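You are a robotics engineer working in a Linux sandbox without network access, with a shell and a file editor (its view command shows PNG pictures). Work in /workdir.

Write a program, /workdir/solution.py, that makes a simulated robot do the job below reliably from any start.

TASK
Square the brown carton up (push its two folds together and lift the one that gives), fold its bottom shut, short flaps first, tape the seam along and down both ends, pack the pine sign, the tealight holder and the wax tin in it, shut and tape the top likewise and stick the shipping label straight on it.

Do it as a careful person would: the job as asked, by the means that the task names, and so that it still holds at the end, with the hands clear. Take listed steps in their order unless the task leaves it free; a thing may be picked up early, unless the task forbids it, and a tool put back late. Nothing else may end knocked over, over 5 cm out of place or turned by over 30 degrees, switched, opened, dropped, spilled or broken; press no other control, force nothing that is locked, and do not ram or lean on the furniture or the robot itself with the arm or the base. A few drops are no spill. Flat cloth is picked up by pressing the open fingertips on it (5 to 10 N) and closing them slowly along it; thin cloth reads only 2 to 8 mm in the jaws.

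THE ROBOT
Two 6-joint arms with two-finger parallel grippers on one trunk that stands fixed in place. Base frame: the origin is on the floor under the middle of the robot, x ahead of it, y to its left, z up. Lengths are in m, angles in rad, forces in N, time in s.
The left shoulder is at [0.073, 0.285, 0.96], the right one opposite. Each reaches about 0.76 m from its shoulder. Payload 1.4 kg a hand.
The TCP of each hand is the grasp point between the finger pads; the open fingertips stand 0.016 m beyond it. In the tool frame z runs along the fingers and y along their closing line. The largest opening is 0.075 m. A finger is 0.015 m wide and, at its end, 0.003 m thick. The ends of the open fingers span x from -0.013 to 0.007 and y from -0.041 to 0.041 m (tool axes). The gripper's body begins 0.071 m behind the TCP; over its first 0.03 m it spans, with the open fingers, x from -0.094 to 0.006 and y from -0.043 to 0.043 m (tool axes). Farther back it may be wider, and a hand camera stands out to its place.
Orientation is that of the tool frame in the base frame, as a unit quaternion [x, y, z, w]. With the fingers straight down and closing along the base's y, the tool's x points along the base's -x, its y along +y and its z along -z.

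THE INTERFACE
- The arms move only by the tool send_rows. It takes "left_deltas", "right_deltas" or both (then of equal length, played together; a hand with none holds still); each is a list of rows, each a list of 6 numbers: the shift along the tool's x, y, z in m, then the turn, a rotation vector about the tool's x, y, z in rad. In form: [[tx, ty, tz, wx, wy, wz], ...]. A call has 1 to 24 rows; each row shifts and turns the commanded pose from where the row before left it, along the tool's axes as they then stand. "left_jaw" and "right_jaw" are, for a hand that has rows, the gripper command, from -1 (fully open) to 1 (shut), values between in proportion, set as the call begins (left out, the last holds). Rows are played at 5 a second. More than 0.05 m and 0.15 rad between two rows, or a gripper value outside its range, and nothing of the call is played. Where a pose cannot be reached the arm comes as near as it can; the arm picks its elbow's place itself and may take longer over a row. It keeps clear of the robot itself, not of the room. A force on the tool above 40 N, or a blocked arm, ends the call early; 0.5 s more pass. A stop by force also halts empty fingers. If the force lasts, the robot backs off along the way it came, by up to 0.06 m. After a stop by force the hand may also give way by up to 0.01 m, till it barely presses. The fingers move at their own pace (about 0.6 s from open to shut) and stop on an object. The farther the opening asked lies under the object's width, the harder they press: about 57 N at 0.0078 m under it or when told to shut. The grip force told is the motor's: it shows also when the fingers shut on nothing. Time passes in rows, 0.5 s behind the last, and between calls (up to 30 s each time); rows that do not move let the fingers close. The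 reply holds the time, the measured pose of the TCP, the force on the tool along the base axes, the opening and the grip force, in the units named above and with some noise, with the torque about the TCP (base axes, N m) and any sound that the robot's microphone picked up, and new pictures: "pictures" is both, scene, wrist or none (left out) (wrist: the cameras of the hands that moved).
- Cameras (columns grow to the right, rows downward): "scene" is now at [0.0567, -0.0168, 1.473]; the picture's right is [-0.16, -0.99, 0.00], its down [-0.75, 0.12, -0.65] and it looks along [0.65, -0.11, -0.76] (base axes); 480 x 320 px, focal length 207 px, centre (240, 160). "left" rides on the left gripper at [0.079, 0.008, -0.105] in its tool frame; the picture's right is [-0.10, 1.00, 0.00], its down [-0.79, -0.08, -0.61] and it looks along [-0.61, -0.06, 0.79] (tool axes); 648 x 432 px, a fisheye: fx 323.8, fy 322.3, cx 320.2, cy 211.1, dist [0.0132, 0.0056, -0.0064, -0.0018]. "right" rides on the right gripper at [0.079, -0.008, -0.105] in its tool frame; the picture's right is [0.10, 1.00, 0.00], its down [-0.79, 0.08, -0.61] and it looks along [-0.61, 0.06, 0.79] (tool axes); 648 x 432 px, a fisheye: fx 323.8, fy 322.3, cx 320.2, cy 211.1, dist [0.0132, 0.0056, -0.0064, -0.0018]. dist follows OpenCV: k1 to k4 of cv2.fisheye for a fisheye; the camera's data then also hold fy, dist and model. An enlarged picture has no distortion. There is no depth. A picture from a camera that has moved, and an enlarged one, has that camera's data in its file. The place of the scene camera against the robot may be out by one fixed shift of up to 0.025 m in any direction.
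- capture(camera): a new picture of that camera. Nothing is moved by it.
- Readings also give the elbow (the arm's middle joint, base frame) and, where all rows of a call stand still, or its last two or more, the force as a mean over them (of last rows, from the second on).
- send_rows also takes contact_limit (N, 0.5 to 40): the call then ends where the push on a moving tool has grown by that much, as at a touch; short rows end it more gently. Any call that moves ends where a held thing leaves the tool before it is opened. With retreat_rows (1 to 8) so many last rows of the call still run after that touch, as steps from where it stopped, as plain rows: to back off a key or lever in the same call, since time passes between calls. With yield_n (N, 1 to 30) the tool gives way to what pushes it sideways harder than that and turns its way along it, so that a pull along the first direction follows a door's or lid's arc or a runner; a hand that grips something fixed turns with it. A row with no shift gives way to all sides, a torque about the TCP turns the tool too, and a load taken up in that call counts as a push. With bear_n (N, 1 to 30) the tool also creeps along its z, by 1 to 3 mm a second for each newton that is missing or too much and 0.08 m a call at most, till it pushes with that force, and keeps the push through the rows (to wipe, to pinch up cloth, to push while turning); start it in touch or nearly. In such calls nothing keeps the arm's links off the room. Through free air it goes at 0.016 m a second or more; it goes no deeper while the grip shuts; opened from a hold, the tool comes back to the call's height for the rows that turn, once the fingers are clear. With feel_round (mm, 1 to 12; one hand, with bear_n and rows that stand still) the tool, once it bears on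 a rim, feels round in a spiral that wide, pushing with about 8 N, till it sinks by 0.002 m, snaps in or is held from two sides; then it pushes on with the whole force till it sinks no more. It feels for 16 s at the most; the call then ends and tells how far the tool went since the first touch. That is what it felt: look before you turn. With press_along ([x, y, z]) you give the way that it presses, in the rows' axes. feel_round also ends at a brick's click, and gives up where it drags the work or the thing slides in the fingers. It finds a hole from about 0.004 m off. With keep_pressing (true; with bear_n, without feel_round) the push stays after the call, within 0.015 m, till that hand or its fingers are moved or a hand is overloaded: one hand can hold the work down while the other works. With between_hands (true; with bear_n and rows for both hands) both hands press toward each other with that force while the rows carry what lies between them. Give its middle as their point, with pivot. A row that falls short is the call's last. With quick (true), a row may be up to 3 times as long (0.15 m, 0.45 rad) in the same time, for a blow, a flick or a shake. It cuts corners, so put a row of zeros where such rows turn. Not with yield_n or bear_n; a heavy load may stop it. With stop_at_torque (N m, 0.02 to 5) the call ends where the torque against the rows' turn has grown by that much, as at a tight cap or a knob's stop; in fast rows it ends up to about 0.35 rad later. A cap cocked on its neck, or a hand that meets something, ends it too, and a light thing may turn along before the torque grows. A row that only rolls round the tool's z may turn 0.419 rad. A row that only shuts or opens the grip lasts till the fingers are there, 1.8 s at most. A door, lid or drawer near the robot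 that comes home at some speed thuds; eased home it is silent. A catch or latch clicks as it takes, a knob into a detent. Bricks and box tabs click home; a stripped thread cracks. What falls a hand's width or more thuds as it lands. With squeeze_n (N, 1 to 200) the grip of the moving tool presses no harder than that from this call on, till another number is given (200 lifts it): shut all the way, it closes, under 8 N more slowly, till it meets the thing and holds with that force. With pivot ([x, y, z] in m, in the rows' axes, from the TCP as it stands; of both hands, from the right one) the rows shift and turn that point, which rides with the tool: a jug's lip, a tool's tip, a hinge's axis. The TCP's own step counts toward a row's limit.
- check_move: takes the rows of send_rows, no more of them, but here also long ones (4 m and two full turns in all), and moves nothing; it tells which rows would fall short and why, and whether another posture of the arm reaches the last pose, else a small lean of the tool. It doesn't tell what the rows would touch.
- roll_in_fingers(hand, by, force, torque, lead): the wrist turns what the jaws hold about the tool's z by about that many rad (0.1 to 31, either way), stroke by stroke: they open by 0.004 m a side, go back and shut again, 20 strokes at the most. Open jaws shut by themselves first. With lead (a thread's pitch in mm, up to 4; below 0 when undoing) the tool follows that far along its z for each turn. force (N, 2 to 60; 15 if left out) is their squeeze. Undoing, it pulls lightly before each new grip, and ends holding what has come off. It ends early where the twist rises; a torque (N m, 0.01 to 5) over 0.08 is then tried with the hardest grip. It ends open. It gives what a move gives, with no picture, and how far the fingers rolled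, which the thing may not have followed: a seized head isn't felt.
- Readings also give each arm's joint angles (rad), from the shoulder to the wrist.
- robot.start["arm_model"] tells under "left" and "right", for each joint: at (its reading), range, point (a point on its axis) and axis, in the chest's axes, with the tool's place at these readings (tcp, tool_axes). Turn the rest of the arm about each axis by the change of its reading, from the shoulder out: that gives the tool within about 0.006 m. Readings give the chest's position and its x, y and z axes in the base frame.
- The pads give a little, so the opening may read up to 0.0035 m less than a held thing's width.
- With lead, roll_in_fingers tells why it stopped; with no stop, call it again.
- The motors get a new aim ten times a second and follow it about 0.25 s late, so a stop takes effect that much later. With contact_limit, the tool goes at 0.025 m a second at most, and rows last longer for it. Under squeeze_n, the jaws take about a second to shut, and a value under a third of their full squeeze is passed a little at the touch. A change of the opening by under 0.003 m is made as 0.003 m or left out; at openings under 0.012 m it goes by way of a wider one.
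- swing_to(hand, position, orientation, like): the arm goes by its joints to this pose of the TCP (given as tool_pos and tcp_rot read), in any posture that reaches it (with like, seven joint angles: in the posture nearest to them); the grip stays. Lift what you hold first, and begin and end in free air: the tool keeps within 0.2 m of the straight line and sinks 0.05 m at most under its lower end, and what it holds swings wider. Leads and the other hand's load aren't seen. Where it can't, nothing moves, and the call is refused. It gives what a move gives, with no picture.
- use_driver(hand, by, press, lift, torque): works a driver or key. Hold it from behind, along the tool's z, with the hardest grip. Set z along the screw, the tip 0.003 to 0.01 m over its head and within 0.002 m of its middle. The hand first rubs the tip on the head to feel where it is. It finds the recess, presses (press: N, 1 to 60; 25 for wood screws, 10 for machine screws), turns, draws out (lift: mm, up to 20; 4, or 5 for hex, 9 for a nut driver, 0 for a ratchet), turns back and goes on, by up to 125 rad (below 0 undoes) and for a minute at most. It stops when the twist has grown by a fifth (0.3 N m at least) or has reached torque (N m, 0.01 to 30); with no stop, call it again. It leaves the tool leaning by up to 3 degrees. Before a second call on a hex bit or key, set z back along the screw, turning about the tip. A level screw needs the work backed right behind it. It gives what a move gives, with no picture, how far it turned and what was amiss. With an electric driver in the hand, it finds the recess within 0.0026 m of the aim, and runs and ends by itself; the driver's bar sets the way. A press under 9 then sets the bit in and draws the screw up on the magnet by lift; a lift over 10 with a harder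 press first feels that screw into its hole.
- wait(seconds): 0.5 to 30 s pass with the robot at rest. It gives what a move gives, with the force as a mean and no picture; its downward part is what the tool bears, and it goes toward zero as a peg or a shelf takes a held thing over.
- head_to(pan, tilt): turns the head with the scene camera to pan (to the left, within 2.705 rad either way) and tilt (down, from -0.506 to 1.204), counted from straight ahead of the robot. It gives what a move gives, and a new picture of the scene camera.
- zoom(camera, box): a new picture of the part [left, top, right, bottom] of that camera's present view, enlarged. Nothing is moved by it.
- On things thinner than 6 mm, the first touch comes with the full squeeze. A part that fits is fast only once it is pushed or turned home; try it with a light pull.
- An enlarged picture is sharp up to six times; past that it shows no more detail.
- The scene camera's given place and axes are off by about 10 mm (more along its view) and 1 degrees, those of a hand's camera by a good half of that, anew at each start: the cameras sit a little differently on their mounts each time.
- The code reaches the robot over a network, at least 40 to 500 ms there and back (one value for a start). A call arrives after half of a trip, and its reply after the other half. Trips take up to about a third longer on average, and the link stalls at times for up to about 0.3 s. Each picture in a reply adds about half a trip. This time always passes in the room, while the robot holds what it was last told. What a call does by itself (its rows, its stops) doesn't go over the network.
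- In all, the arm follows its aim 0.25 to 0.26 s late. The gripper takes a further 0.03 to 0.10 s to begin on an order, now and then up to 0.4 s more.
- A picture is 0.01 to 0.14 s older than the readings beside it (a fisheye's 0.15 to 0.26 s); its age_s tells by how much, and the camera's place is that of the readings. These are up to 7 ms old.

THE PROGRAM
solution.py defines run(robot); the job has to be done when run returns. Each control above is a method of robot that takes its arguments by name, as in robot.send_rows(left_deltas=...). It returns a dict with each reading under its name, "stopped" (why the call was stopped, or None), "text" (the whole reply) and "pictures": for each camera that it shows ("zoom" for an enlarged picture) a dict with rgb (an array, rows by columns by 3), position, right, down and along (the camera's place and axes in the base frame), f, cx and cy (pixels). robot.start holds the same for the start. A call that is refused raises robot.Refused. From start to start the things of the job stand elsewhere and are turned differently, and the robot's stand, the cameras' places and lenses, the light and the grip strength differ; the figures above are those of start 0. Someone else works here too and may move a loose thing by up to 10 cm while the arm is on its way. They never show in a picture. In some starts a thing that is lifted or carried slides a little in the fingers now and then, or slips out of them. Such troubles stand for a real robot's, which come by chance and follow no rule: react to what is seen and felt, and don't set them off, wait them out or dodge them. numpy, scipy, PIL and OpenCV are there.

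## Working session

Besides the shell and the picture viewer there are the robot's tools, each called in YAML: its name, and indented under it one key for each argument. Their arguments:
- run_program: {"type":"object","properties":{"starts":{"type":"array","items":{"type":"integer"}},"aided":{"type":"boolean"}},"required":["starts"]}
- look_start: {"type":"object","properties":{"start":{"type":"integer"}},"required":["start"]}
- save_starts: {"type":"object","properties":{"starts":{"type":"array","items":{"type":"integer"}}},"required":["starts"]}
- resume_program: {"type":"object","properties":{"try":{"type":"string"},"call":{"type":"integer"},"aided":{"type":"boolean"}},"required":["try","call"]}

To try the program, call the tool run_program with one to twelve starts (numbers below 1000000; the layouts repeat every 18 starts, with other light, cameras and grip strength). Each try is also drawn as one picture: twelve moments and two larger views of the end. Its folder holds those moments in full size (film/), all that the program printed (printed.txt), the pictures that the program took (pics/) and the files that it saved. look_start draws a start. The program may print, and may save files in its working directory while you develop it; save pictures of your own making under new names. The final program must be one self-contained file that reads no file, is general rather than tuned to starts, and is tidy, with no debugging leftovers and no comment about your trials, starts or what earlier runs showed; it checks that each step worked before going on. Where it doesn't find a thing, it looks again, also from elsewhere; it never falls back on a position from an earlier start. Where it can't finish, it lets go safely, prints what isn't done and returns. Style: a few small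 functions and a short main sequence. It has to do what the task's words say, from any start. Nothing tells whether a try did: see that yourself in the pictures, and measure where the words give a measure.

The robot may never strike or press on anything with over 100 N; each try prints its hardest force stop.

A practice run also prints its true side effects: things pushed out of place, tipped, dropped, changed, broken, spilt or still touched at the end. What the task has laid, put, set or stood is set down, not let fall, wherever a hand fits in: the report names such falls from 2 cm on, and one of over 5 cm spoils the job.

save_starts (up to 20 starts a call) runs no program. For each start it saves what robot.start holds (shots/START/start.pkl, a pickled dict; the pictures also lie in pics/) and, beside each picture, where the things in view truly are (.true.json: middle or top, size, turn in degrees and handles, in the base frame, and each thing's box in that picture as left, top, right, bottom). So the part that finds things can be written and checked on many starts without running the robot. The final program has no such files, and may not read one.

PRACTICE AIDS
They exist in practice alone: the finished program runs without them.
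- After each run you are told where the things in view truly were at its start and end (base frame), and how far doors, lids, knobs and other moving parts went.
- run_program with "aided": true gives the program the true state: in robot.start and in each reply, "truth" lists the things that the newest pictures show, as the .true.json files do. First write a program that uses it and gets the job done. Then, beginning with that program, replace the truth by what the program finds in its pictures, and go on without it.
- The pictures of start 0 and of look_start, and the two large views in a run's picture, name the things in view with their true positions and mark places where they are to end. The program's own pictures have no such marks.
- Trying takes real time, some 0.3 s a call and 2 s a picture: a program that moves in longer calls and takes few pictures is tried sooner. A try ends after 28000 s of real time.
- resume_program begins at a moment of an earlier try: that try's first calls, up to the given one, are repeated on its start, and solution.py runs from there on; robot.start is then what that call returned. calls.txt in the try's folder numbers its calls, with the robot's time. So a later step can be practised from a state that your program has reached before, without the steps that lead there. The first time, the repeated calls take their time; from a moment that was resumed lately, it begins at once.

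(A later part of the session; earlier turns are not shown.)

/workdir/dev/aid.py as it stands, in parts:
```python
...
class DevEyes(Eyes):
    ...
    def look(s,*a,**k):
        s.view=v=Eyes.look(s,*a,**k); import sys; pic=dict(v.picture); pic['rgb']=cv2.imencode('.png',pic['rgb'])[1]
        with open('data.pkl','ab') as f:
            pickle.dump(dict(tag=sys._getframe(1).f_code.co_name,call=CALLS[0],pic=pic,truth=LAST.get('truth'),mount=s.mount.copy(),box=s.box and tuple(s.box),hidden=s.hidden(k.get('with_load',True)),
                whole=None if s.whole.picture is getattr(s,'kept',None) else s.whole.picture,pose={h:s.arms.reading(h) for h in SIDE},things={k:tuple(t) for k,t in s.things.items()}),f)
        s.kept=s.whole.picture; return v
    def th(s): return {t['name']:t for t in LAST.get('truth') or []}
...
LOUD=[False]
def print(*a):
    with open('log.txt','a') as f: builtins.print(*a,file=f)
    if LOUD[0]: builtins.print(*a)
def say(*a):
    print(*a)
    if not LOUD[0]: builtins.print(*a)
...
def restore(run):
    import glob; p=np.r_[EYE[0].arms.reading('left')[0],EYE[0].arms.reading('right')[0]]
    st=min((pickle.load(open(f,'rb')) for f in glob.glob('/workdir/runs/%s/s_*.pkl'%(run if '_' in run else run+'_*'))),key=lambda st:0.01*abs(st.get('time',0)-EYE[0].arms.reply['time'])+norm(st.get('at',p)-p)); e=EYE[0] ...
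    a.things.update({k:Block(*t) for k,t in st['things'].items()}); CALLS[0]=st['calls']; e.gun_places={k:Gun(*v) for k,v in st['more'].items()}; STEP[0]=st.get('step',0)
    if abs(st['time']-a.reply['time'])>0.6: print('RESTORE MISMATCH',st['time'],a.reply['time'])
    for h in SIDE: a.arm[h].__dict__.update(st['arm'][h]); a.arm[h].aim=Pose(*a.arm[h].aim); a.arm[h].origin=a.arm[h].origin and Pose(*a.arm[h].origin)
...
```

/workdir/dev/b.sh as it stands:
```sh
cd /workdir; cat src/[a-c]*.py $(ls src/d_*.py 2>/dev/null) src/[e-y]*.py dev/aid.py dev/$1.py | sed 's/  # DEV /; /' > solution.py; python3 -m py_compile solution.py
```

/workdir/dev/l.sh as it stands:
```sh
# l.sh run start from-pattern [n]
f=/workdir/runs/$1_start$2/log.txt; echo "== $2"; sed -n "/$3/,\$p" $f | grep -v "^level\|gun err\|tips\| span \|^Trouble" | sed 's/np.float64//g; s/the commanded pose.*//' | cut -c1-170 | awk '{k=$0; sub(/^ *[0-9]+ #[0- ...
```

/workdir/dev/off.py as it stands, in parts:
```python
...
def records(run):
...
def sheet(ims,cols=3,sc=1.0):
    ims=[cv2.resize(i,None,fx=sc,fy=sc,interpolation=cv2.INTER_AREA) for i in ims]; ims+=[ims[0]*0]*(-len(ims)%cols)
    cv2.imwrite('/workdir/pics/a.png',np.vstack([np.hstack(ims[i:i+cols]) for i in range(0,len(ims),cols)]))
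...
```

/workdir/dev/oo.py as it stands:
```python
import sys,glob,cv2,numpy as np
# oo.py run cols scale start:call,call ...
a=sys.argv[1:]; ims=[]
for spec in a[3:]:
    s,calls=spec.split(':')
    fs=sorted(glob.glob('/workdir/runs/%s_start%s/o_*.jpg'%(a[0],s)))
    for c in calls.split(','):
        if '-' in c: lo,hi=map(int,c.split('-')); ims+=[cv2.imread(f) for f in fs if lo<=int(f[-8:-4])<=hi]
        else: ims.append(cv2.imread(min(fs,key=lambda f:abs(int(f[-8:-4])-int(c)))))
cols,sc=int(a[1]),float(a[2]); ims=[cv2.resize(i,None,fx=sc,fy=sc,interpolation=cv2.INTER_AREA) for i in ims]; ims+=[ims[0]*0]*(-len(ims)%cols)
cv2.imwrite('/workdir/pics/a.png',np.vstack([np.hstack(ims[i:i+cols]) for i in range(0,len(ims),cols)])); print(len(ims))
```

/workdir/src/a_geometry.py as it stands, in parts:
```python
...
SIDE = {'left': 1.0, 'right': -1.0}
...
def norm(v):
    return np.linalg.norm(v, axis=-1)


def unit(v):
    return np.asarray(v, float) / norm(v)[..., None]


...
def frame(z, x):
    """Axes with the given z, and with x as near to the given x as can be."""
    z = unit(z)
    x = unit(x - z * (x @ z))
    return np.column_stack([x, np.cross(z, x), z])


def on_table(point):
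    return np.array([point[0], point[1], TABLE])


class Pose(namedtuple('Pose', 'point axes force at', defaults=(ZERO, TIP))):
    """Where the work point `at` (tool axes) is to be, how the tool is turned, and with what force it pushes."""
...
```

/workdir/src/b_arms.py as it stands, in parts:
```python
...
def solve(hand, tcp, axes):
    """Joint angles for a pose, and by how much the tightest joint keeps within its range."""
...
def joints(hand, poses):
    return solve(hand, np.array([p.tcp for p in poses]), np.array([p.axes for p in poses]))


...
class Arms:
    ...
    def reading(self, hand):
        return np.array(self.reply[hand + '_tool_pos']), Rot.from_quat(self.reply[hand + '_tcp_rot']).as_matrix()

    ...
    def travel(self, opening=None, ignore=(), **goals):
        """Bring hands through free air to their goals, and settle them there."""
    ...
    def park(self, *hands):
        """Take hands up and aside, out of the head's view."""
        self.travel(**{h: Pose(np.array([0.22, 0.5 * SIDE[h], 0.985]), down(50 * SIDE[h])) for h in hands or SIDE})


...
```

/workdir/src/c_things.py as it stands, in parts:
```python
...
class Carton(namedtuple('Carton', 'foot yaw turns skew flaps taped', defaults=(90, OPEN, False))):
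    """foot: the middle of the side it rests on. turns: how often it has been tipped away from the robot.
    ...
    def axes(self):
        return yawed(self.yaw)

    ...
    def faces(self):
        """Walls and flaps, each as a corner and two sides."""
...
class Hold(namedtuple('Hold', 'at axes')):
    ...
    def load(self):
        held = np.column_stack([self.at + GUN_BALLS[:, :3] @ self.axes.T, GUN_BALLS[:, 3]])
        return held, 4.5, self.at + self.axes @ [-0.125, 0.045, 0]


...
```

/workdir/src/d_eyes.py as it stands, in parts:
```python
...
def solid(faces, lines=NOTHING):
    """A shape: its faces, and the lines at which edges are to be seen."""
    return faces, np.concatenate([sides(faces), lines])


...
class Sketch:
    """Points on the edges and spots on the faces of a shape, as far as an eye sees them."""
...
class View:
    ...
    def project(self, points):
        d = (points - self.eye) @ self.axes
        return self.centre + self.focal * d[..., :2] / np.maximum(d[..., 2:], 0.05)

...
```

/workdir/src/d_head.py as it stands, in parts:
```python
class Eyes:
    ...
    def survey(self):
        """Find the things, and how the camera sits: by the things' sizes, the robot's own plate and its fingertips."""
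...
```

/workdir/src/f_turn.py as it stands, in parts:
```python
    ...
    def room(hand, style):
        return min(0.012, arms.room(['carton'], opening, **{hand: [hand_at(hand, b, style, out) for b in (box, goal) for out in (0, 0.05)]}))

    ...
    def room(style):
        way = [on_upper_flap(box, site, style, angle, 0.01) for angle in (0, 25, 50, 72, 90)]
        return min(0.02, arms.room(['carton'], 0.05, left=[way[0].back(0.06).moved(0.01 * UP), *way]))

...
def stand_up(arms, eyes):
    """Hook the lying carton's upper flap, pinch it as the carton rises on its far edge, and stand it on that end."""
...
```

run_program:
  starts: [3,4,7,9,14,16]
  aided: true

```text
start 3: the program ran to its end; ended at 257 s after 141 calls; force stops 1, the hardest at 40 N; side effects: none; picture: runs/141_start3/film.png
truly, at the start (base frame, m): pine sign middle [0.529, -0.335, 0.764], turned -68.0 degrees; brown carton inside top [0.348, 0.069, 0.818], turned -96.0 degrees; tealight holder middle [0.433, -0.423, 0.775], turned -74.0 degrees; wax tin middle [0.399, -0.331, 0.769], turned -70.0 degrees; shipping label middle [0.569, 0.495, 0.83], turned -93.0 degrees; brown carton back bottom flap middle [0.289, -0.076, 0.751], turned to 0.0 degrees (shut 90.0, open 0.0); brown carton left bottom flap middle [0.311, 0.103, 0.748], turned to 0.0 degrees (shut 90.0, open 0.0); brown carton front bottom flap middle [0.304, 0.074, 0.742], turned to 0.0 degrees (shut 90.0, open 0.0); brown carton back wall middle [0.378, -0.084, 0.751], turned to 178.0 degrees (shut 90.0, open 0.0); brown carton left wall middle [0.396, 0.095, 0.748], turned to 2.0 degrees (shut 90.0, open 0.0); brown carton back top flap middle [0.466, -0.093, 0.751], turned to 0.0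 degrees (shut 90.0, open 0.0); brown carton left top flap middle [0.48, 0.086, 0.748], turned to 0.0 degrees (shut 90.0, open 0.0); brown carton front top flap middle [0.481, 0.056, 0.742], turned to 0.0 degrees (shut 90.0, open 0.0); red work board middle [0.463, -0.359, 0.747], turned -70.0 degrees; carton leaflet middle [0.689, 0.014, 0.873], turned -91.0 degrees; red tape gun middle [0.491, 0.358, 0.784], turned -3.0 degrees
truly, at the end (base frame, m): brown carton middle [0.409, -0.121, 0.742], turned -81.0 degrees; pine sign middle [0.529, -0.335, 0.764], turned -68.0 degrees; brown carton inside top [0.365, -0.128, 0.818], turned -81.0 degrees; tealight holder middle [0.433, -0.423, 0.775], turned -74.0 degrees; wax tin middle [0.399, -0.331, 0.769], turned -70.0 degrees; shipping label middle [0.569, 0.495, 0.83], turned -93.0 degrees; brown carton back bottom flap middle [0.32, -0.129, 0.895], turned to 0.0 degrees (shut 90.0, open 0.0); brown carton back wall middle [0.408, -0.115, 0.895], turned to 87.6 degrees (shut 90.0, open 0.0); brown carton back top flap middle [0.496, -0.101, 0.895], turned to 0.0 degrees (shut 90.0, open 0.0); brown carton left bottom flap middle [0.308, -0.026, 0.819], turned to -0.0 degrees (shut 90.0, open 0.0); brown carton left wall middle [0.391, -0.013, 0.819], turned to 92.4 degrees (shut 90.0, open 0.0); brown carton right bottom flap middle [0.341, -0.237, 0.819], turned to -0.0 degrees (shut 90.0, open 0.0); brown carton left top flap middle [0.475, 0.001, 0.819], turned to 0.0 degrees (shut 90.0, open 0.0); brown carton right wall middle [0.425, -0.224, 0.819], turned to 92.4 degrees (shut 90.0, open 0.0); brown carton front bottom flap middle [0.321, -0.135, 0.742], turned to 0.8 degrees (shut 90.0, open 0.0); brown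 carton right top flap middle [0.509, -0.209, 0.818], turned to 1.4 degrees (shut 90.0, open 0.0)
truly, parts that move: brown carton back bottom flap turns from 90 (shut) to 0 (open) degrees: 0 at the start, 0 to 0 on the way, 0 at the end; brown carton left bottom flap turns from 90 (shut) to 0 (open) degrees: 0 at the start, 0 to 0 on the way, -0 at the end; brown carton front bottom flap turns from 90 (shut) to 0 (open) degrees: 0 at the start, 0 to 0.8 on the way, 0.8 at the end; brown carton back wall turns from 90 (shut) to 0 (open) degrees: 178 at the start, 45 to 178 on the way, 87.6 at the end; brown carton left wall turns from 90 (shut) to 0 (open) degrees: 2 at the start, 2 to 135 on the way, 92.4 at the end; brown carton back top flap turns from 90 (shut) to 0 (open) degrees: 0 at the start, 0 to 0 on the way, 0 at the end; brown carton left top flap turns from 90 (shut) to 0 (open) degrees: 0 at the start, 0 to 0 on the way, 0 at the end; brown carton front top flap turns from 90 (shut) to 0 (open) degrees: 0 at the start, 0 to 0.1 on the way, 0 at the end
#44 T square_up>push_folds>push>play: the arm was stopped: stopped in row 7 (right hand): the force on the tool passed its limit at 40 N (the readin
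#117 T turn_to>stand_up: the flap is not between the fingers
#139 T turn_to>stand_up: the flap is not between the fingers
FAILED step 3 #140

start 4: the program ran to its end; ended at 464 s after 227 calls; force stops 1, the hardest at 40 N; side effects: order carton back bottom is still touched; order carton left bottom is still touched; order carton front bottom is still touched; picture: runs/141_start4/film.png
truly, at the start (base frame, m): pine sign middle [0.517, -0.491, 0.764], turned -33.0 degrees; brown carton inside top [0.453, -0.12, 0.818], turned -94.0 degrees; tealight holder middle [0.49, -0.618, 0.775], turned -39.0 degrees; wax tin middle [0.409, -0.562, 0.769], turned -35.0 degrees; shipping label middle [0.588, 0.34, 0.83], turned -95.0 degrees; brown carton left bottom flap middle [0.415, -0.087, 0.748], turned to 0.0 degrees (shut 90.0, open 0.0); brown carton front bottom flap middle [0.409, -0.117, 0.742], turned to 0.0 degrees (shut 90.0, open 0.0); brown carton left wall middle [0.499, -0.093, 0.748], turned to 2.0 degrees (shut 90.0, open 0.0); brown carton back bottom flap middle [0.399, -0.266, 0.751], turned to 0.0 degrees (shut 90.0, open 0.0); red work board middle [0.477, -0.548, 0.747], turned -35.0 degrees; brown carton right bottom flap middle [0.4, -0.297, 0.744], turned to -0.0 degrees (shut 90.0, open 0.0); brown carton left top flap middle [0.584, -0.099, 0.748], turned to 0.0 degrees (shut 90.0, open 0.0); brown carton back wall middle [0.487, -0.272, 0.751], turned to 178.0 degrees (shut 90.0, open 0.0); red tape gun middle [0.504, 0.207, 0.784], turned -5.0 degrees; black work board middle [0.516, 0.274, 0.747], turned -95.0 degrees
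truly, at the end (base frame, m): brown carton middle [0.333, 0.066, 0.863], turned -130.0 degrees; pine sign middle [0.517, -0.491, 0.764], turned -33.0 degrees; brown carton inside top [0.391, 0.017, 0.909], turned -130.0 degrees; tealight holder middle [0.49, -0.618, 0.775], turned -39.0 degrees; wax tin middle [0.409, -0.562, 0.769], turned -35.0 degrees; shipping label middle [0.588, 0.34, 0.83], turned -95.0 degrees; brown carton left bottom flap middle [0.435, 0.07, 0.909], turned to 93.9 degrees (shut 90.0, open 0.0); brown carton back bottom flap middle [0.423, -0.01, 0.932], turned to 65.5 degrees (shut 90.0, open 0.0); brown carton front bottom flap middle [0.362, 0.042, 0.914], turned to 90.4 degrees (shut 90.0, open 0.0); brown carton right bottom flap middle [0.347, -0.036, 0.911], turned to 90.9 degrees (shut 90.0, open 0.0); brown carton left wall middle [0.461, 0.098, 0.865], turned to 89.5 degrees (shut 90.0, open 0.0); brown carton back wall middle [0.45, -0.034, 0.866], turned to 90.5 degrees (shut 90.0, open 0.0); brown carton right wall middle [0.323, -0.066, 0.865], turned to 89.5 degrees (shut 90.0, open 0.0); brown carton left top flap middle [0.462, 0.096, 0.78], turned to 1.4 degrees (shut 90.0, open 0.0); brown carton back top flap middle [0.453, -0.036, 0.778], turned to -2.2 degrees (shut 90.0, open 0.0); brown carton right top flap middle [0.325, -0.067, 0.78], turned to -0.2 degrees (shut 90.0, open 0.0)
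truly, parts that move: brown carton left bottom flap turns from 90 (shut) to 0 (open) degrees: 0 at the start, -44.7 to 161.9 on the way, 93.9 at the end; brown carton front bottom flap turns from 90 (shut) to 0 (open) degrees: 0 at the start, -1.9 to 90.5 on the way, 90.4 at the end; brown carton left wall turns from 90 (shut) to 0 (open) degrees: 2 at the start, 2 to 135 on the way, 89.5 at the end; brown carton back bottom flap turns from 90 (shut) to 0 (open) degrees: 0 at the start, -15.6 to 90.4 on the way, 65.5 at the end; brown carton right bottom flap turns from 90 (shut) to 0 (open) degrees: -0 at the start, -42.9 to 160.7 on the way, 90.9 at the end; brown carton left top flap turns from 90 (shut) to 0 (open) degrees: 0 at the start, -0.1 to 2.4 on the way, 1.4 at the end; brown carton back wall turns from 90 (shut) to 0 (open) degrees: 178 at the start, 45 to 178 on the way, 90.5 at the end; brown carton back top flap turns from 90 (shut) to 0 (open) degrees: 0 at the start, -6.4 to 6.3 on the way, -2.2 at the end
#54 T square_up>push_folds>push>play: the arm was stopped: stopped in row 9 (right hand): the force on the tool passed its limit at 40 N (the readin
#175 T seal>fold_long_flaps: the long flaps are not shut
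#225 T seal>fold_long_flaps>play: the arm was stopped: stopped in row 4 (right hand): the arm was blocked; the commanded pose is now the measure
FAILED step 6 #226

start 7: the program ran to its end; ended at 318 s after 182 calls; force stops 0; side effects: order carton back is still touched; picture: runs/141_start7/film.png
truly, at the start (base frame, m): pine sign middle [0.495, -0.566, 0.764], turned 175.0 degrees; brown carton inside top [0.409, -0.025, 0.818], turned -86.0 degrees; tealight holder middle [0.461, -0.44, 0.775], turned 169.0 degrees; wax tin middle [0.558, -0.453, 0.769], turned 173.0 degrees; shipping label middle [0.563, 0.333, 0.83], turned -93.0 degrees; brown carton left bottom flap middle [0.367, 0.003, 0.748], turned to 0.0 degrees (shut 90.0, open 0.0); brown carton front bottom flap middle [0.365, -0.028, 0.742], turned to 0.0 degrees (shut 90.0, open 0.0); brown carton left wall middle [0.452, 0.008, 0.748], turned to 2.0 degrees (shut 90.0, open 0.0); red tape gun middle [0.484, 0.197, 0.784], turned -3.0 degrees; brown carton back bottom flap middle [0.375, -0.177, 0.751], turned to 0.0 degrees (shut 90.0, open 0.0); brown carton left top flap middle [0.537, 0.014, 0.748], turned to 0.0 degrees (shut 90.0, open 0.0); brown carton front top flap middle [0.543, -0.016, 0.742], turned to 0.0 degrees (shut 90.0, open 0.0); brown carton right bottom flap middle [0.381, -0.207, 0.744], turned to -0.0 degrees (shut 90.0, open 0.0); brown carton back wall middle [0.464, -0.171, 0.751], turned to 178.0 degrees (shut 90.0, open 0.0); black work board middle [0.494, 0.264, 0.747], turned -93.0 degrees; red work board middle [0.504, -0.496, 0.747], turned 173.0 degrees
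truly, at the end (base frame, m): brown carton middle [0.265, 0.063, 0.866], turned -137.0 degrees; pine sign middle [0.495, -0.566, 0.764], turned 175.0 degrees; brown carton inside top [0.318, 0.007, 0.911], turned -137.0 degrees; tealight holder middle [0.461, -0.44, 0.775], turned 169.0 degrees; wax tin middle [0.558, -0.453, 0.769], turned 173.0 degrees; shipping label middle [0.563, 0.333, 0.83], turned -93.0 degrees; brown carton back wall middle [0.375, -0.044, 0.867], turned to 87.7 degrees (shut 90.0, open 0.0); brown carton left bottom flap middle [0.371, 0.055, 0.911], turned to 94.2 degrees (shut 90.0, open 0.0); brown carton right wall middle [0.243, -0.064, 0.866], turned to 92.3 degrees (shut 90.0, open 0.0); brown carton right bottom flap middle [0.269, -0.037, 0.909], turned to 96.2 degrees (shut 90.0, open 0.0); brown carton back bottom flap middle [0.366, -0.035, 0.953], turned to 20.6 degrees (shut 90.0, open 0.0); brown carton back top flap middle [0.376, -0.045, 0.778], turned to -1.3 degrees (shut 90.0, open 0.0); brown carton front bottom flap middle [0.286, 0.041, 0.94], turned to 53.2 degrees (shut 90.0, open 0.0); brown carton left wall middle [0.398, 0.082, 0.867], turned to 92.3 degrees (shut 90.0, open 0.0); brown carton right top flap middle [0.243, -0.064, 0.781], turned to 0.0 degrees (shut 90.0, open 0.0); brown carton front top flap middle [0.266, 0.062, 0.778], turned to 2.1 degrees (shut 90.0, open 0.0)
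truly, parts that move: brown carton left bottom flap turns from 90 (shut) to 0 (open) degrees: 0 at the start, -43.4 to 172 on the way, 94.2 at the end; brown carton front bottom flap turns from 90 (shut) to 0 (open) degrees: 0 at the start, -0.1 to 90.6 on the way, 53.2 at the end; brown carton left wall turns from 90 (shut) to 0 (open) degrees: 2 at the start, 2 to 135 on the way, 92.3 at the end; brown carton back bottom flap turns from 90 (shut) to 0 (open) degrees: 0 at the start, -16.1 to 38.3 on the way, 20.6 at the end; brown carton left top flap turns from 90 (shut) to 0 (open) degrees: 0 at the start, 0 to 2.6 on the way, 2.6 at the end; brown carton front top flap turns from 90 (shut) to 0 (open) degrees: 0 at the start, -0.5 to 10.4 on the way, 2.1 at the end; brown carton right bottom flap turns from 90 (shut) to 0 (open) degrees: -0 at the start, -46.7 to 172 on the way, 96.2 at the end; brown carton back wall turns from 90 (shut) to 0 (open) degrees: 178 at the start, 45 to 178 on the way, 87.7 at the end
#129 T seal>fold_long_flaps>tow>carton>find_carton: the carton is not found
#180 T seal>fold_long_flaps: the long flaps are not shut
FAILED step 6 #181

start 9: the program ran to its end; ended at 419 s after 217 calls; force stops 0; side effects: tape gun is still touched; picture: runs/141_start9/film.png
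truly, at the start (base frame, m): pine sign middle [0.41, -0.355, 0.764], turned 16.0 degrees; brown carton inside top [0.332, -0.01, 0.818], turned -88.0 degrees; tealight holder middle [0.489, -0.459, 0.775], turned 10.0 degrees; wax tin middle [0.394, -0.484, 0.769], turned 14.0 degrees; shipping label middle [0.566, 0.392, 0.83], turned -89.0 degrees; brown carton left bottom flap middle [0.29, 0.019, 0.748], turned to 0.0 degrees (shut 90.0, open 0.0); brown carton back bottom flap middle [0.293, -0.161, 0.751], turned to 0.0 degrees (shut 90.0, open 0.0); brown carton back wall middle [0.381, -0.158, 0.751], turned to 178.0 degrees (shut 90.0, open 0.0); brown carton front bottom flap middle [0.288, -0.012, 0.742], turned to 0.0 degrees (shut 90.0, open 0.0); brown carton left wall middle [0.375, 0.022, 0.748], turned to 2.0 degrees (shut 90.0, open 0.0); brown carton back top flap middle [0.47, -0.155, 0.751], turned to 0.0 degrees (shut 90.0, open 0.0); brown carton left top flap middle [0.46, 0.024, 0.748], turned to 0.0 degrees (shut 90.0, open 0.0); brown carton front top flap middle [0.465, -0.006, 0.742], turned to 0.0 degrees (shut 90.0, open 0.0); red work board middle [0.428, -0.423, 0.747], turned 14.0 degrees; red tape gun middle [0.496, 0.252, 0.784], turned 1.0 degrees; carton leaflet middle [0.68, -0.112, 0.873], turned -88.0 degrees
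truly, at the end (base frame, m): brown carton middle [0.274, 0.08, 0.866], turned -129.0 degrees; pine sign middle [0.41, -0.355, 0.764], turned 16.0 degrees; brown carton inside top [0.333, 0.032, 0.911], turned -129.0 degrees; tealight holder middle [0.489, -0.459, 0.775], turned 10.0 degrees; wax tin middle [0.394, -0.484, 0.769], turned 14.0 degrees; shipping label middle [0.566, 0.392, 0.83], turned -89.0 degrees; red tape gun middle [0.397, 0.103, 1.18], turned -131.0 degrees; brown carton right bottom flap middle [0.289, -0.022, 0.913], turned to 89.7 degrees (shut 90.0, open 0.0); brown carton back bottom flap middle [0.362, 0.007, 0.917], turned to 90.0 degrees (shut 90.0, open 0.0); brown carton front bottom flap middle [0.303, 0.056, 0.917], turned to 89.5 degrees (shut 90.0, open 0.0); brown carton right wall middle [0.265, -0.051, 0.866], turned to 89.6 degrees (shut 90.0, open 0.0); brown carton back wall middle [0.392, -0.017, 0.866], turned to 90.4 degrees (shut 90.0, open 0.0); brown carton left bottom flap middle [0.376, 0.085, 0.908], turned to 96.4 degrees (shut 90.0, open 0.0); brown carton right top flap middle [0.265, -0.052, 0.781], turned to -0.8 degrees (shut 90.0, open 0.0); brown carton left wall middle [0.401, 0.114, 0.866], turned to 89.6 degrees (shut 90.0, open 0.0); brown carton back top flap middle [0.39, -0.016, 0.778], turned to 5.0 degrees (shut 90.0, open 0.0)
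truly, parts that move: brown carton left bottom flap turns from 90 (shut) to 0 (open) degrees: 0 at the start, -44.5 to 172 on the way, 96.4 at the end; brown carton back bottom flap turns from 90 (shut) to 0 (open) degrees: 0 at the start, -23 to 90.7 on the way, 90 at the end; brown carton back wall turns from 90 (shut) to 0 (open) degrees: 178 at the start, 45 to 178 on the way, 90.4 at the end; brown carton front bottom flap turns from 90 (shut) to 0 (open) degrees: 0 at the start, -14.7 to 90.4 on the way, 89.5 at the end; brown carton left wall turns from 90 (shut) to 0 (open) degrees: 2 at the start, 2 to 135 on the way, 89.6 at the end; brown carton back top flap turns from 90 (shut) to 0 (open) degrees: 0 at the start, -0.1 to 17.7 on the way, 5 at the end; brown carton left top flap turns from 90 (shut) to 0 (open) degrees: 0 at the start, 0 to 2.6 on the way, 1.1 at the end; brown carton front top flap turns from 90 (shut) to 0 (open) degrees: 0 at the start, -11.5 to 20.4 on the way, 9.8 at the end
#142 T seal>fold_long_flaps>tow>approach>travel>play: the arm was stopped: stopped in row 17 (right hand): the arm was blocked; the commanded pose is now the measur
#215 T seal: the carton has turned
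FAILED step 6 #216

start 14: the program ran to its end; ended at 241 s after 125 calls; force stops 1, the hardest at 40 N; side effects: none; picture: runs/141_start14/film.png
truly, at the start (base frame, m): pine sign middle [0.267, -0.421, 0.764], turned 57.0 degrees; brown carton inside top [0.285, -0.005, 0.818], turned -90.0 degrees; tealight holder middle [0.394, -0.45, 0.775], turned 51.0 degrees; wax tin middle [0.337, -0.53, 0.769], turned 55.0 degrees; shipping label middle [0.405, 0.357, 0.83], turned -90.0 degrees; brown carton left bottom flap middle [0.245, 0.025, 0.748], turned to 0.0 degrees (shut 90.0, open 0.0); brown carton left wall middle [0.33, 0.025, 0.748], turned to 2.0 degrees (shut 90.0, open 0.0); brown carton front bottom flap middle [0.241, -0.005, 0.742], turned to 0.0 degrees (shut 90.0, open 0.0); brown carton left top flap middle [0.415, 0.025, 0.748], turned to 0.0 degrees (shut 90.0, open 0.0); brown carton front top flap middle [0.419, -0.005, 0.742], turned to 0.0 degrees (shut 90.0, open 0.0); brown carton right bottom flap middle [0.245, -0.185, 0.744], turned to -0.0 degrees (shut 90.0, open 0.0); brown carton back bottom flap middle [0.241, -0.155, 0.751], turned to 0.0 degrees (shut 90.0, open 0.0); red tape gun middle [0.333, 0.217, 0.784], turned 0.0 degrees; brown carton back wall middle [0.33, -0.155, 0.751], turned to 178.0 degrees (shut 90.0, open 0.0); red work board middle [0.324, -0.462, 0.747], turned 55.0 degrees; brown carton back top flap middle [0.419, -0.155, 0.751], turned to 0.0 degrees (shut 90.0, open 0.0)
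truly, at the end (base frame, m): brown carton middle [0.353, -0.107, 0.742], turned -110.0 degrees; pine sign middle [0.267, -0.421, 0.764], turned 57.0 degrees; brown carton inside top [0.311, -0.092, 0.818], turned -110.0 degrees; tealight holder middle [0.394, -0.45, 0.775], turned 51.0 degrees; wax tin middle [0.337, -0.53, 0.769], turned 55.0 degrees; shipping label middle [0.405, 0.357, 0.83], turned -90.0 degrees; brown carton left wall middle [0.389, -0.005, 0.819], turned to 91.0 degrees (shut 90.0, open 0.0); brown carton right wall middle [0.318, -0.207, 0.819], turned to 91.0 degrees (shut 90.0, open 0.0); brown carton left top flap middle [0.469, -0.034, 0.819], turned to 0.1 degrees (shut 90.0, open 0.0); brown carton back wall middle [0.354, -0.105, 0.895], turned to 89.0 degrees (shut 90.0, open 0.0); brown carton left bottom flap middle [0.309, 0.023, 0.819], turned to -0.1 degrees (shut 90.0, open 0.0); brown carton right bottom flap middle [0.237, -0.179, 0.819], turned to -1.3 degrees (shut 90.0, open 0.0); brown carton right top flap middle [0.398, -0.235, 0.819], turned to 0.0 degrees (shut 90.0, open 0.0); brown carton back bottom flap middle [0.27, -0.075, 0.894], turned to 1.6 degrees (shut 90.0, open 0.0); brown carton back top flap middle [0.438, -0.134, 0.895], turned to 0.0 degrees (shut 90.0, open 0.0); brown carton front top flap middle [0.437, -0.137, 0.742], turned to -0.1 degrees (shut 90.0, open 0.0)
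truly, parts that move: brown carton left bottom flap turns from 90 (shut) to 0 (open) degrees: 0 at the start, -0.1 to 0 on the way, -0.1 at the end; brown carton left wall turns from 90 (shut) to 0 (open) degrees: 2 at the start, 2 to 135 on the way, 91 at the end; brown carton front bottom flap turns from 90 (shut) to 0 (open) degrees: 0 at the start, 0 to 3.5 on the way, 1.2 at the end; brown carton left top flap turns from 90 (shut) to 0 (open) degrees: 0 at the start, 0 to 0.1 on the way, 0.1 at the end; brown carton front top flap turns from 90 (shut) to 0 (open) degrees: 0 at the start, -4.2 to 3.1 on the way, -0.1 at the end; brown carton right bottom flap turns from 90 (shut) to 0 (open) degrees: -0 at the start, -5.7 to -0 on the way, -1.3 at the end; brown carton back bottom flap turns from 90 (shut) to 0 (open) degrees: 0 at the start, 0 to 14.5 on the way, 1.6 at the end; brown carton back wall turns from 90 (shut) to 0 (open) degrees: 178 at the start, 45 to 178 on the way, 89 at the end
#104 T turn_to>stand_up: the flap is not between the fingers
#123 T turn_to>square_up>press_over>play: the arm was stopped: stopped in row 14 (left hand): the force on the tool passed its limit at 40 N (the readin
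FAILED step 3 #124

start 16: the program ran to its end; ended at 252 s after 137 calls; force stops 2, the hardest at 40 N; side effects: order carton right is still touched; order carton left is still touched; order carton right top is still touched; picture: runs/141_start16/film.png
truly, at the start (base frame, m): pine sign middle [0.4, -0.382, 0.764], turned 99.0 degrees; brown carton inside top [0.244, 0.075, 0.818], turned -77.0 degrees; tealight holder middle [0.512, -0.317, 0.775], turned 93.0 degrees; wax tin middle [0.525, -0.415, 0.769], turned 97.0 degrees; shipping label middle [0.441, 0.447, 0.83], turned -85.0 degrees; brown carton left wall middle [0.28, 0.115, 0.748], turned to 2.0 degrees (shut 90.0, open 0.0); brown carton left top flap middle [0.363, 0.134, 0.748], turned to 0.0 degrees (shut 90.0, open 0.0); brown carton front top flap middle [0.374, 0.106, 0.742], turned to 0.0 degrees (shut 90.0, open 0.0); brown carton left bottom flap middle [0.197, 0.095, 0.748], turned to 0.0 degrees (shut 90.0, open 0.0); brown carton front bottom flap middle [0.201, 0.065, 0.742], turned to 0.0 degrees (shut 90.0, open 0.0); brown carton back wall middle [0.322, -0.06, 0.751], turned to 178.0 degrees (shut 90.0, open 0.0); brown carton back top flap middle [0.408, -0.04, 0.751], turned to 0.0 degrees (shut 90.0, open 0.0); brown carton back bottom flap middle [0.235, -0.081, 0.751], turned to 0.0 degrees (shut 90.0, open 0.0); red tape gun middle [0.382, 0.302, 0.784], turned 5.0 degrees; carton leaflet middle [0.578, -0.021, 0.873], turned -90.0 degrees; black work board middle [0.382, 0.37, 0.747], turned -85.0 degrees
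truly, at the end (base frame, m): pine sign middle [0.4, -0.382, 0.764], turned 99.0 degrees; brown carton inside top [0.28, -0.046, 0.818], turned -95.0 degrees; tealight holder middle [0.512, -0.317, 0.775], turned 93.0 degrees; wax tin middle [0.525, -0.415, 0.769], turned 97.0 degrees; shipping label middle [0.441, 0.447, 0.83], turned -85.0 degrees; brown carton left wall middle [0.333, 0.049, 0.818], turned to 84.1 degrees (shut 90.0, open 0.0); brown carton right wall middle [0.314, -0.164, 0.818], turned to 84.1 degrees (shut 90.0, open 0.0); brown carton left top flap middle [0.417, 0.041, 0.818], turned to 0.0 degrees (shut 90.0, open 0.0); brown carton right bottom flap middle [0.229, -0.156, 0.818], turned to 0.1 degrees (shut 90.0, open 0.0); brown carton left bottom flap middle [0.248, 0.056, 0.818], turned to -0.0 degrees (shut 90.0, open 0.0); brown carton right top flap middle [0.398, -0.17, 0.818], turned to 2.0 degrees (shut 90.0, open 0.0); brown carton front top flap middle [0.412, -0.058, 0.742], turned to 0.4 degrees (shut 90.0, open 0.0); brown carton front bottom flap middle [0.235, -0.042, 0.742], turned to 1.0 degrees (shut 90.0, open 0.0); brown carton back wall middle [0.323, -0.065, 0.895], turned to 95.9 degrees (shut 90.0, open 0.0); brown carton back bottom flap middle [0.234, -0.057, 0.895], turned to 0.1 degrees (shut 90.0, open 0.0); brown carton back top flap middle [0.411, -0.073, 0.895], turned to 0.1 degrees (shut 90.0, open 0.0)
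truly, parts that move: brown carton left wall turns from 90 (shut) to 0 (open) degrees: 2 at the start, 2 to 135 on the way, 84.1 at the end; brown carton left top flap turns from 90 (shut) to 0 (open) degrees: 0 at the start, 0 to 0 on the way, 0 at the end; brown carton front top flap turns from 90 (shut) to 0 (open) degrees: 0 at the start, 0 to 0.6 on the way, 0.4 at the end; brown carton left bottom flap turns from 90 (shut) to 0 (open) degrees: 0 at the start, 0 to 0 on the way, -0 at the end; brown carton front bottom flap turns from 90 (shut) to 0 (open) degrees: 0 at the start, 0 to 1 on the way, 1 at the end; brown carton back wall turns from 90 (shut) to 0 (open) degrees: 178 at the start, 45 to 178 on the way, 95.9 at the end; brown carton back top flap turns from 90 (shut) to 0 (open) degrees: 0 at the start, 0 to 0.2 on the way, 0.1 at the end; brown carton back bottom flap turns from 90 (shut) to 0 (open) degrees: 0 at the start, 0 to 0.2 on the way, 0.1 at the end
#103 T turn_to>shift>play: the arm was stopped: stopped in row 9 (right hand): the force on the tool passed its limit at 40 N (the readin
#135 T turn_to>shift>play: the arm was stopped: stopped in row 8 (right hand): the force on the tool passed its limit at 40 N (the readin
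FAILED step 3 #136
```

```bash
cd /workdir && sh dev/l.sh 141 3 "> press_over" 40; sh dev/l.sh 141 14 "> press_over" 30; sh dev/l.sh 141 16 "> press_over" 30
```

```text
== 3
 131 #77 > press_over
 156 #86 BOX 0 (0.365 -0.144) y1 a93
 156 #86 STEP 3 standing it bottom up
 156 #87 > shift
{'left': (10, 45), 'right': (10, 38)} [0.012, -0.006]
 172 #96 BOX 0 (0.412 -0.094) y8 a77
 172 #97 > press_over
 197 #106 BOX 0 (0.412 -0.124) y9 a92
 197 #107 > stand_up
((0.035, 40, 1), (0.01684192816722311))
#117 T turn_to>stand_up: the flap is not between the fingers
 218 #118 > let_go
     #120 REACH right [ 0.217 -0.496  1.022] [-0.9  0.1  1.5  1.6  0.  -0. ] [-0.03]
     #121 REACH right [ 0.222 -0.503  1.048] [-0.9  0.1  1.4  1.6  0.  -0. ] [-0.04]
 230 #129 > stand_up
((0.035, 40, 1), (0.01684192816722311))
#139 T turn_to>stand_up: the flap is not between the fingers
FAILED step 3 #140
== 14
 124 #66 > press_over
 150 #75 BOX 0 (0.352 -0.153) y1 a91
 150 #75 STEP 3 standing it bottom up
 150 #76 > shift
{'left': (10, 45), 'right': (-12, 45)} [0.012, 0.012]
 167 #85 BOX 0 (0.354 -0.129) y-14 a92
 167 #85 > shift
{'left': (10, 45), 'right': (-12, 45)} [0.012, 0.012]
 182 #94 BOX 0 (0.350 -0.130) y-18 a93
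 182 #94 > stand_up
((0.025, 30, 1), (0.007874057439461136))
#104 T turn_to>stand_up: the flap is not between the fingers
 205 #105 > let_go
     #107 REACH right [ 0.223 -0.502  1.039] [-0.9  0.1  1.4  1.6 -0.  -0. ] [-0.09]
     #108 REACH right [ 0.227 -0.507  1.052] [-0.9  0.1  1.4  1.6 -0.  -0. ] [-0.04]
 218 #114 BOX 0 (0.350 -0.114) y-21 a61
 218 #117 > press_over
#123 T turn_to>square_up>press_over>play: the arm was stopped: stopped in row 14 (left hand): the force on the tool passed its limit at 40 N (the readin
FAILED step 3 #124
== 16
 155 #87 > press_over
 180 #96 BOX 0 (0.357 -0.139) y0 a91
 180 #96 STEP 3 standing it bottom up
 180 #97 > shift
{'left': (-12, 38), 'right': (-24, 38)} [0.012, 0.001]
#103 T turn_to>shift>play: the arm was stopped: stopped in row 9 (right hand): the force on the tool passed its limit at 40 N (the readin
 193 #104 > let_go
     #108 REACH right [ 0.371 -0.268  0.885] [-0.2  0.8  1.3  1.6  0.6 -0.4] [-0.03]
 207 #116 BOX 0 (0.337 -0.088) y-1 a81
 207 #119 > press_over
 236 #128 BOX 0 (0.333 -0.105) y-1 a92
 236 #129 BOX 0 (0.333 -0.094) y-1 a87 TRUE 0 (0.332 -0.103) y-1 a92
 236 #129 > shift
{'left': (-12, 38), 'right': (-24, 38)} [0.012, 0.01]
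 236 #130 BOX 0 (0.333 -0.094) y-1 a87 TRUE 0 (0.332 -0.103) y-1 a92
#135 T turn_to>shift>play: the arm was stopped: stopped in row 8 (right hand): the force on the tool passed its limit at 40 N (the readin
FAILED step 3 #136
```

```bash
cd /workdir && cat > dev/m3.py <<'E'
TRACE={'stand_up'}; SHOW='wrist'; SPLIT=1; LOCAL=True; ONLY='left'
def main(arms,eyes):
    restore('141'); LOUD[0]=True
    stand_up(arms,eyes)
E
sh dev/b.sh m3
```

```text
(no output)
```

resume_program:
  try: "141_start3"
  call: 107
  aided: true

```text
start 3: the program ran to its end; ended at 223 s after 20 calls; force stops 1, the hardest at 40 N; side effects: none; picture: runs/142_start3/film.png
truly, at the start (base frame, m): pine sign middle [0.529, -0.335, 0.764], turned -68.0 degrees; brown carton inside top [0.348, 0.069, 0.818], turned -96.0 degrees; tealight holder middle [0.433, -0.423, 0.775], turned -74.0 degrees; wax tin middle [0.399, -0.331, 0.769], turned -70.0 degrees; shipping label middle [0.569, 0.495, 0.83], turned -93.0 degrees; brown carton back bottom flap middle [0.289, -0.076, 0.751], turned to 0.0 degrees (shut 90.0, open 0.0); brown carton left bottom flap middle [0.311, 0.103, 0.748], turned to 0.0 degrees (shut 90.0, open 0.0); brown carton front bottom flap middle [0.304, 0.074, 0.742], turned to 0.0 degrees (shut 90.0, open 0.0); brown carton back wall middle [0.378, -0.084, 0.751], turned to 178.0 degrees (shut 90.0, open 0.0); brown carton left wall middle [0.396, 0.095, 0.748], turned to 2.0 degrees (shut 90.0, open 0.0); brown carton back top flap middle [0.466, -0.093, 0.751], turned to 0.0 degrees (shut 90.0, open 0.0); brown carton left top flap middle [0.48, 0.086, 0.748], turned to 0.0 degrees (shut 90.0, open 0.0); brown carton front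 top flap middle [0.481, 0.056, 0.742], turned to 0.0 degrees (shut 90.0, open 0.0); red work board middle [0.463, -0.359, 0.747], turned -70.0 degrees; carton leaflet middle [0.689, 0.014, 0.873], turned -91.0 degrees; red tape gun middle [0.491, 0.358, 0.784], turned -3.0 degrees
truly, at the end (base frame, m): brown carton middle [0.409, -0.121, 0.742], turned -81.0 degrees; pine sign middle [0.529, -0.335, 0.764], turned -68.0 degrees; tealight holder middle [0.433, -0.423, 0.775], turned -74.0 degrees; wax tin middle [0.399, -0.331, 0.769], turned -70.0 degrees; brown carton back bottom flap middle [0.32, -0.129, 0.895], turned to 0.0 degrees (shut 90.0, open 0.0); brown carton back wall middle [0.408, -0.115, 0.895], turned to 87.6 degrees (shut 90.0, open 0.0); brown carton back top flap middle [0.496, -0.101, 0.895], turned to 0.0 degrees (shut 90.0, open 0.0); brown carton left bottom flap middle [0.308, -0.026, 0.819], turned to -0.0 degrees (shut 90.0, open 0.0); brown carton left wall middle [0.391, -0.013, 0.819], turned to 92.4 degrees (shut 90.0, open 0.0); brown carton left top flap middle [0.475, 0.001, 0.819], turned to 0.0 degrees (shut 90.0, open 0.0); brown carton right bottom flap middle [0.341, -0.237, 0.819], turned to -0.0 degrees (shut 90.0, open 0.0); brown carton right wall middle [0.425, -0.224, 0.819], turned to 92.4 degrees (shut 90.0, open 0.0); brown carton front bottom flap middle [0.321, -0.135, 0.742], turned to 0.8 degrees (shut 90.0, open 0.0); brown carton right top flap middle [0.509, -0.209, 0.818], turned to 1.4 degrees (shut 90.0, open 0.0); brown carton front top flap middle [0.497, -0.107, 0.742], turned to 0.0 degrees (shut 90.0, open 0.0); red work board middle [0.463, -0.359, 0.747], turned -70.0 degrees
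truly, parts that move: brown carton back bottom flap turns from 90 (shut) to 0 (open) degrees: 0 at the start, 0 to 0 on the way, 0 at the end; brown carton left bottom flap turns from 90 (shut) to 0 (open) degrees: 0 at the start, 0 to 0 on the way, -0 at the end; brown carton front bottom flap turns from 90 (shut) to 0 (open) degrees: 0 at the start, 0 to 0.8 on the way, 0.8 at the end; brown carton back wall turns from 90 (shut) to 0 (open) degrees: 178 at the start, 45 to 178 on the way, 87.6 at the end; brown carton left wall turns from 90 (shut) to 0 (open) degrees: 2 at the start, 2 to 135 on the way, 92.4 at the end; brown carton back top flap turns from 90 (shut) to 0 (open) degrees: 0 at the start, 0 to 0 on the way, 0 at the end; brown carton left top flap turns from 90 (shut) to 0 (open) degrees: 0 at the start, 0 to 0 on the way, 0 at the end; brown carton front top flap turns from 90 (shut) to 0 (open) degrees: 0 at the start, 0 to 0.1 on the way, 0 at the end
 197 #107 > stand_up
 201 #109 BOX 0 (0.412 -0.124) y9 a92
((0.05, 40, 1), np.float64(0.01684192816722333))
 211 #115  .stand L(4 3 -1) T 0 (0.409 -0.121) y9 a92 in (-106 41 81)(50 -76 -40)
 212 #117  .stand L(4 1 2) T 0 (0.409 -0.121) y9 a92 in (-106 43 64)(50 -76 -41)
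 215 #120  .stand L(2 5 0) T 0 (0.409 -0.121) y9 a92 in (-80 39 93)(51 -76 -39)
 217 #122  .stand L(1 6 1) T 0 (0.409 -0.121) y9 a92 in (-51 38 122)(51 -76 -40)
 218 #124  .stand L(1 4 1) T 0 (0.409 -0.121) y9 a92 in (-27 40 141)(51 -76 -40)
 220 #126  .stand L(3 3 4) T 0 (0.409 -0.121) y9 a92 in (-16 41 148)(51 -76 -40)
#126 TROUBLE the flap is not between the fingers
```

```bash
cd /workdir && python3 dev/oo.py 142 2 1 3:115,117,120,122
```

```text
4
```

View /workdir/pics/a.png

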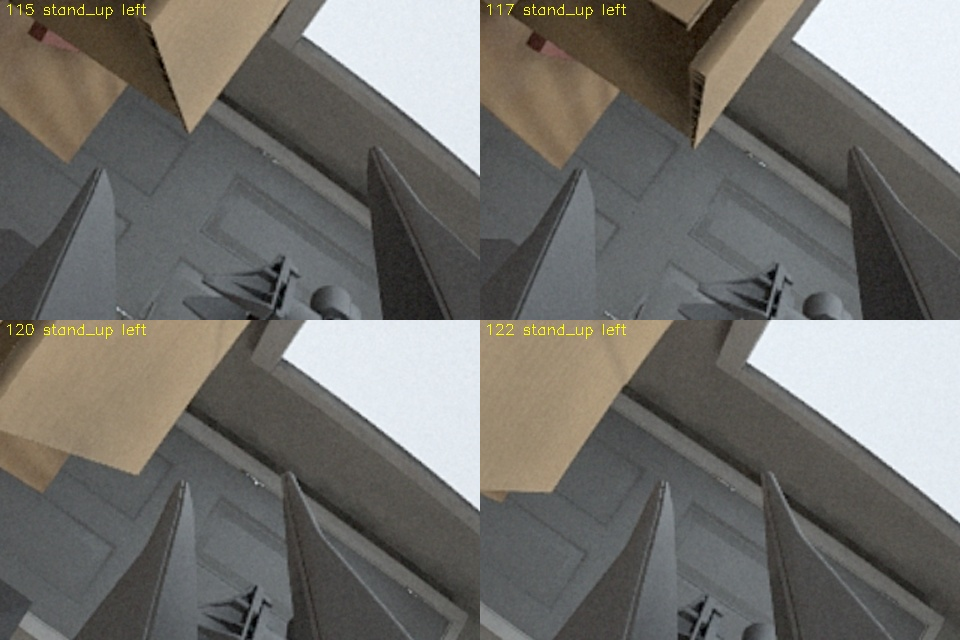

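```bash
cd /workdir && ls runs/142_start3/pics | head -20; cat > dev/wp.py <<'E'
# wp.py picture.png x y yaw turns skew : draws carton into wrist picture
exec(open('/workdir/dev/off.py').read()); import json
f=sys.argv[1]; c=json.load(open(f[:-4]+'.json')); im=cv2.imread(f); im=(255*(im/255)**0.7).astype(np.uint8)
x,y,yaw,turns,skew=map(float,sys.argv[2:7]); box=Carton(on_table([x,y]),yaw,int(turns),skew)
R=np.array([c['right'],c['down'],c['along']]); 
def proj(P):
    d=(P-c['position'])@R.T; r=np.hypot(d[:,0],d[:,1]); th=np.arctan2(r,d[:,2]); k=c['dist']; t=th*(1+k[0]*th**2+k[1]*th**4+k[2]*th**6+k[3]*th**8)
    return np.column_stack([c['cx']+c['f']*t*d[:,0]/r,c['cy']+c['fy']*t*d[:,1]/r])
for u in proj(Sketch(solid(box.faces()),np.array(c['position']),0.003).points): cv2.circle(im,tuple(int(k) for k in u),0,(0,255,255),-1)
cv2.imwrite('/workdir/pics/a.png',im); print(c)
E
f=$(ls runs/142_start3/pics/*left.png | sed -n 2p); echo $f; python3 dev/wp.py $f 0.409 -0.121 9 0 92
```

```text
132_zoom.json
132_zoom.png
134_zoom.json
134_zoom.png
135_zoom.json
135_zoom.png
139_zoom.json
139_zoom.png
141_left.json
141_left.png
143_left.json
143_left.png
146_left.json
146_left.png
148_left.json
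148_left.png
150_left.json
150_left.png
153_left.json
153_left.png
runs/142_start3/pics/143_left.png
{'position': [0.2683, 0.0498, 0.9007], 'right': [0.5571, 0.0143, 0.8303], 'down': [-0.8162, -0.1753, 0.5506], 'along': [0.1534, -0.9845, -0.086], 'f': 323.8, 'cx': 320.2, 'cy': 211.1, 'fy': 322.3, 'dist': [0.0132, 0.0056, -0.0064, -0.0018], 'model': 'fisheye', 'age_s': 0.226}
```

View /workdir/pics/a.png

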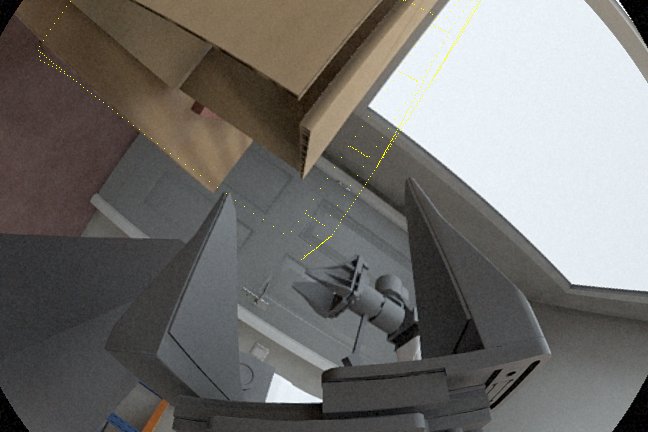

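```bash
cd /workdir && cat > /tmp/t2.py <<'E'
exec(open('/workdir/dev/off.py').read())
ims=[]
for d in records('142_start3'):
    v=d['view'](); im=v.picture['rgb'].copy()[...,::-1].copy(); tcp,R=d['pose']['left']
    for k in (-1,1):
        for z in (0.016,0,-0.03): cv2.circle(im,tuple(int(a) for a in v.project(tcp+R@[-0.003,k*0.0375,z])),2,(0,0,255),-1)
    cv2.circle(im,tuple(int(a) for a in v.project(tcp+R@[0.079,0,-0.105])),4,(0,255,0),-1)
    print(d['call'],tcp,solve('left',tcp,R)); ims.append(im)
sheet(ims[-2:],2)
E
python3 /tmp/t2.py; grep -n "" runs/142_start3/calls.txt | tail -22 | cut -c1-150 | head -8
```

```text
109 [0.37  0.137 0.8  ] (array([-0.111,  0.48 ,  2.343, -0.16 , -0.731, -0.524]), np.float64(0.710731394936174))
110 [0.37  0.137 0.8  ] (array([-0.111,  0.48 ,  2.343, -0.16 , -0.731, -0.524]), np.float64(0.710731394936174))
113 [ 0.258 -0.034  0.925] (array([-1.294,  0.001,  2.595, -0.564,  0.43 ,  0.829]), np.float64(0.4588581275661916))
106:106 196.7 s zoom
107:107 197.1 s zoom
108:108 201.3 s send_rows
109:109 201.4 s zoom
110:110 201.8 s zoom
111:111 207.4 s send_rows
112:112 208.5 s send_rows
113:113 208.6 s zoom
```

View /workdir/pics/a.png

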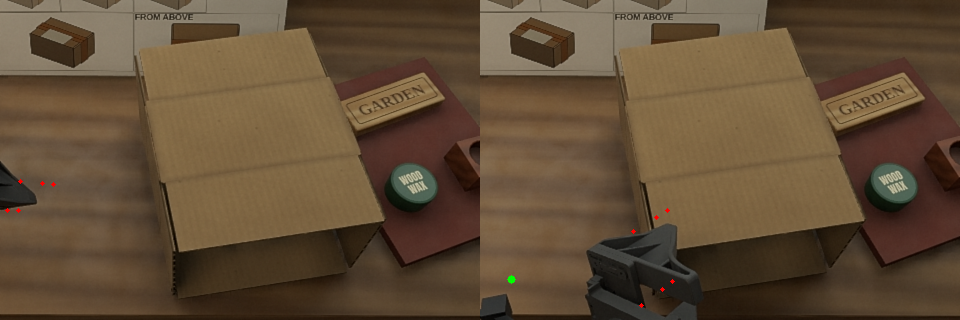

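```bash
cd /workdir && cat > dev/m4.py <<'E'
def main(arms,eyes):
    arms.park(); eyes.survey(); L=arms.things['leaflet']; target=L.middle-0.1*L.axes[:,0]; rng=np.random.default_rng(1); out=[]
    ref=[eyes.look(target,0.2).picture]; th=eyes.th()
    c=np.array([0.079,0,-0.105]); C=frame(unit(np.array([-0.61,0,0.79])),np.array([0.79,0,0.61]))
    for hand in SIDE:
        poses=[]
        while len(poses)<400:
            tip=np.array([rng.uniform(0.24,0.5),SIDE[hand]*rng.uniform(-0.15,0.35),rng.uniform(0.8,1.05)]); R=Rot.random(random_state=rng).as_matrix(); p=Pose(tip,R)
            eye=p.tcp+R@c; d=(R@C).T@unit(target-eye)
            if abs(d[0])>0.5 or abs(d[1])>0.65 or d[2]<0.5 or R[2,2]>0.1 or norm(target-eye)>0.6 or -unit(target-eye)@(-L.axes[:,0])<0.45: continue
            if arms.room(opening=0.075,**{hand:[p]})>0.025: poses.append(p)
        Q=joints(hand,poses)[0]; pick=[0]
        while len(pick)<22: pick.append(int(np.min(norm(Q[:,None]-Q[pick]),1).argmax()))
        order=[pick.pop(0)]
        while pick: k=min(pick,key=lambda k:norm(Q[k]-Q[order[-1]])); pick.remove(k); order.append(k)
        for k in order:
            try: arms.travel(opening=0.075,**{hand:poses[k]})
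            except Trouble as e: say(hand,k,str(e)[:80]); continue
            arms.robot.wait(seconds=0.5); r=arms.robot.capture(camera=hand); arms.reply=r
            out.append(dict(hand=hand,pic=r['pictures'][hand],pose=arms.reading(hand),q=r[hand+'_joint angles'],cmd=arms.arm[hand].command))
        arms.park(hand)
    pickle.dump(dict(ref=ref,mount=eyes.mount,leaflet=tuple(L),th=th,shots=out,start={k:v for k,v in arms.robot.start.items()}),open('cal.pkl','wb')); say(len(out))
E
sh dev/b.sh m4
```

```text
(no output)
```

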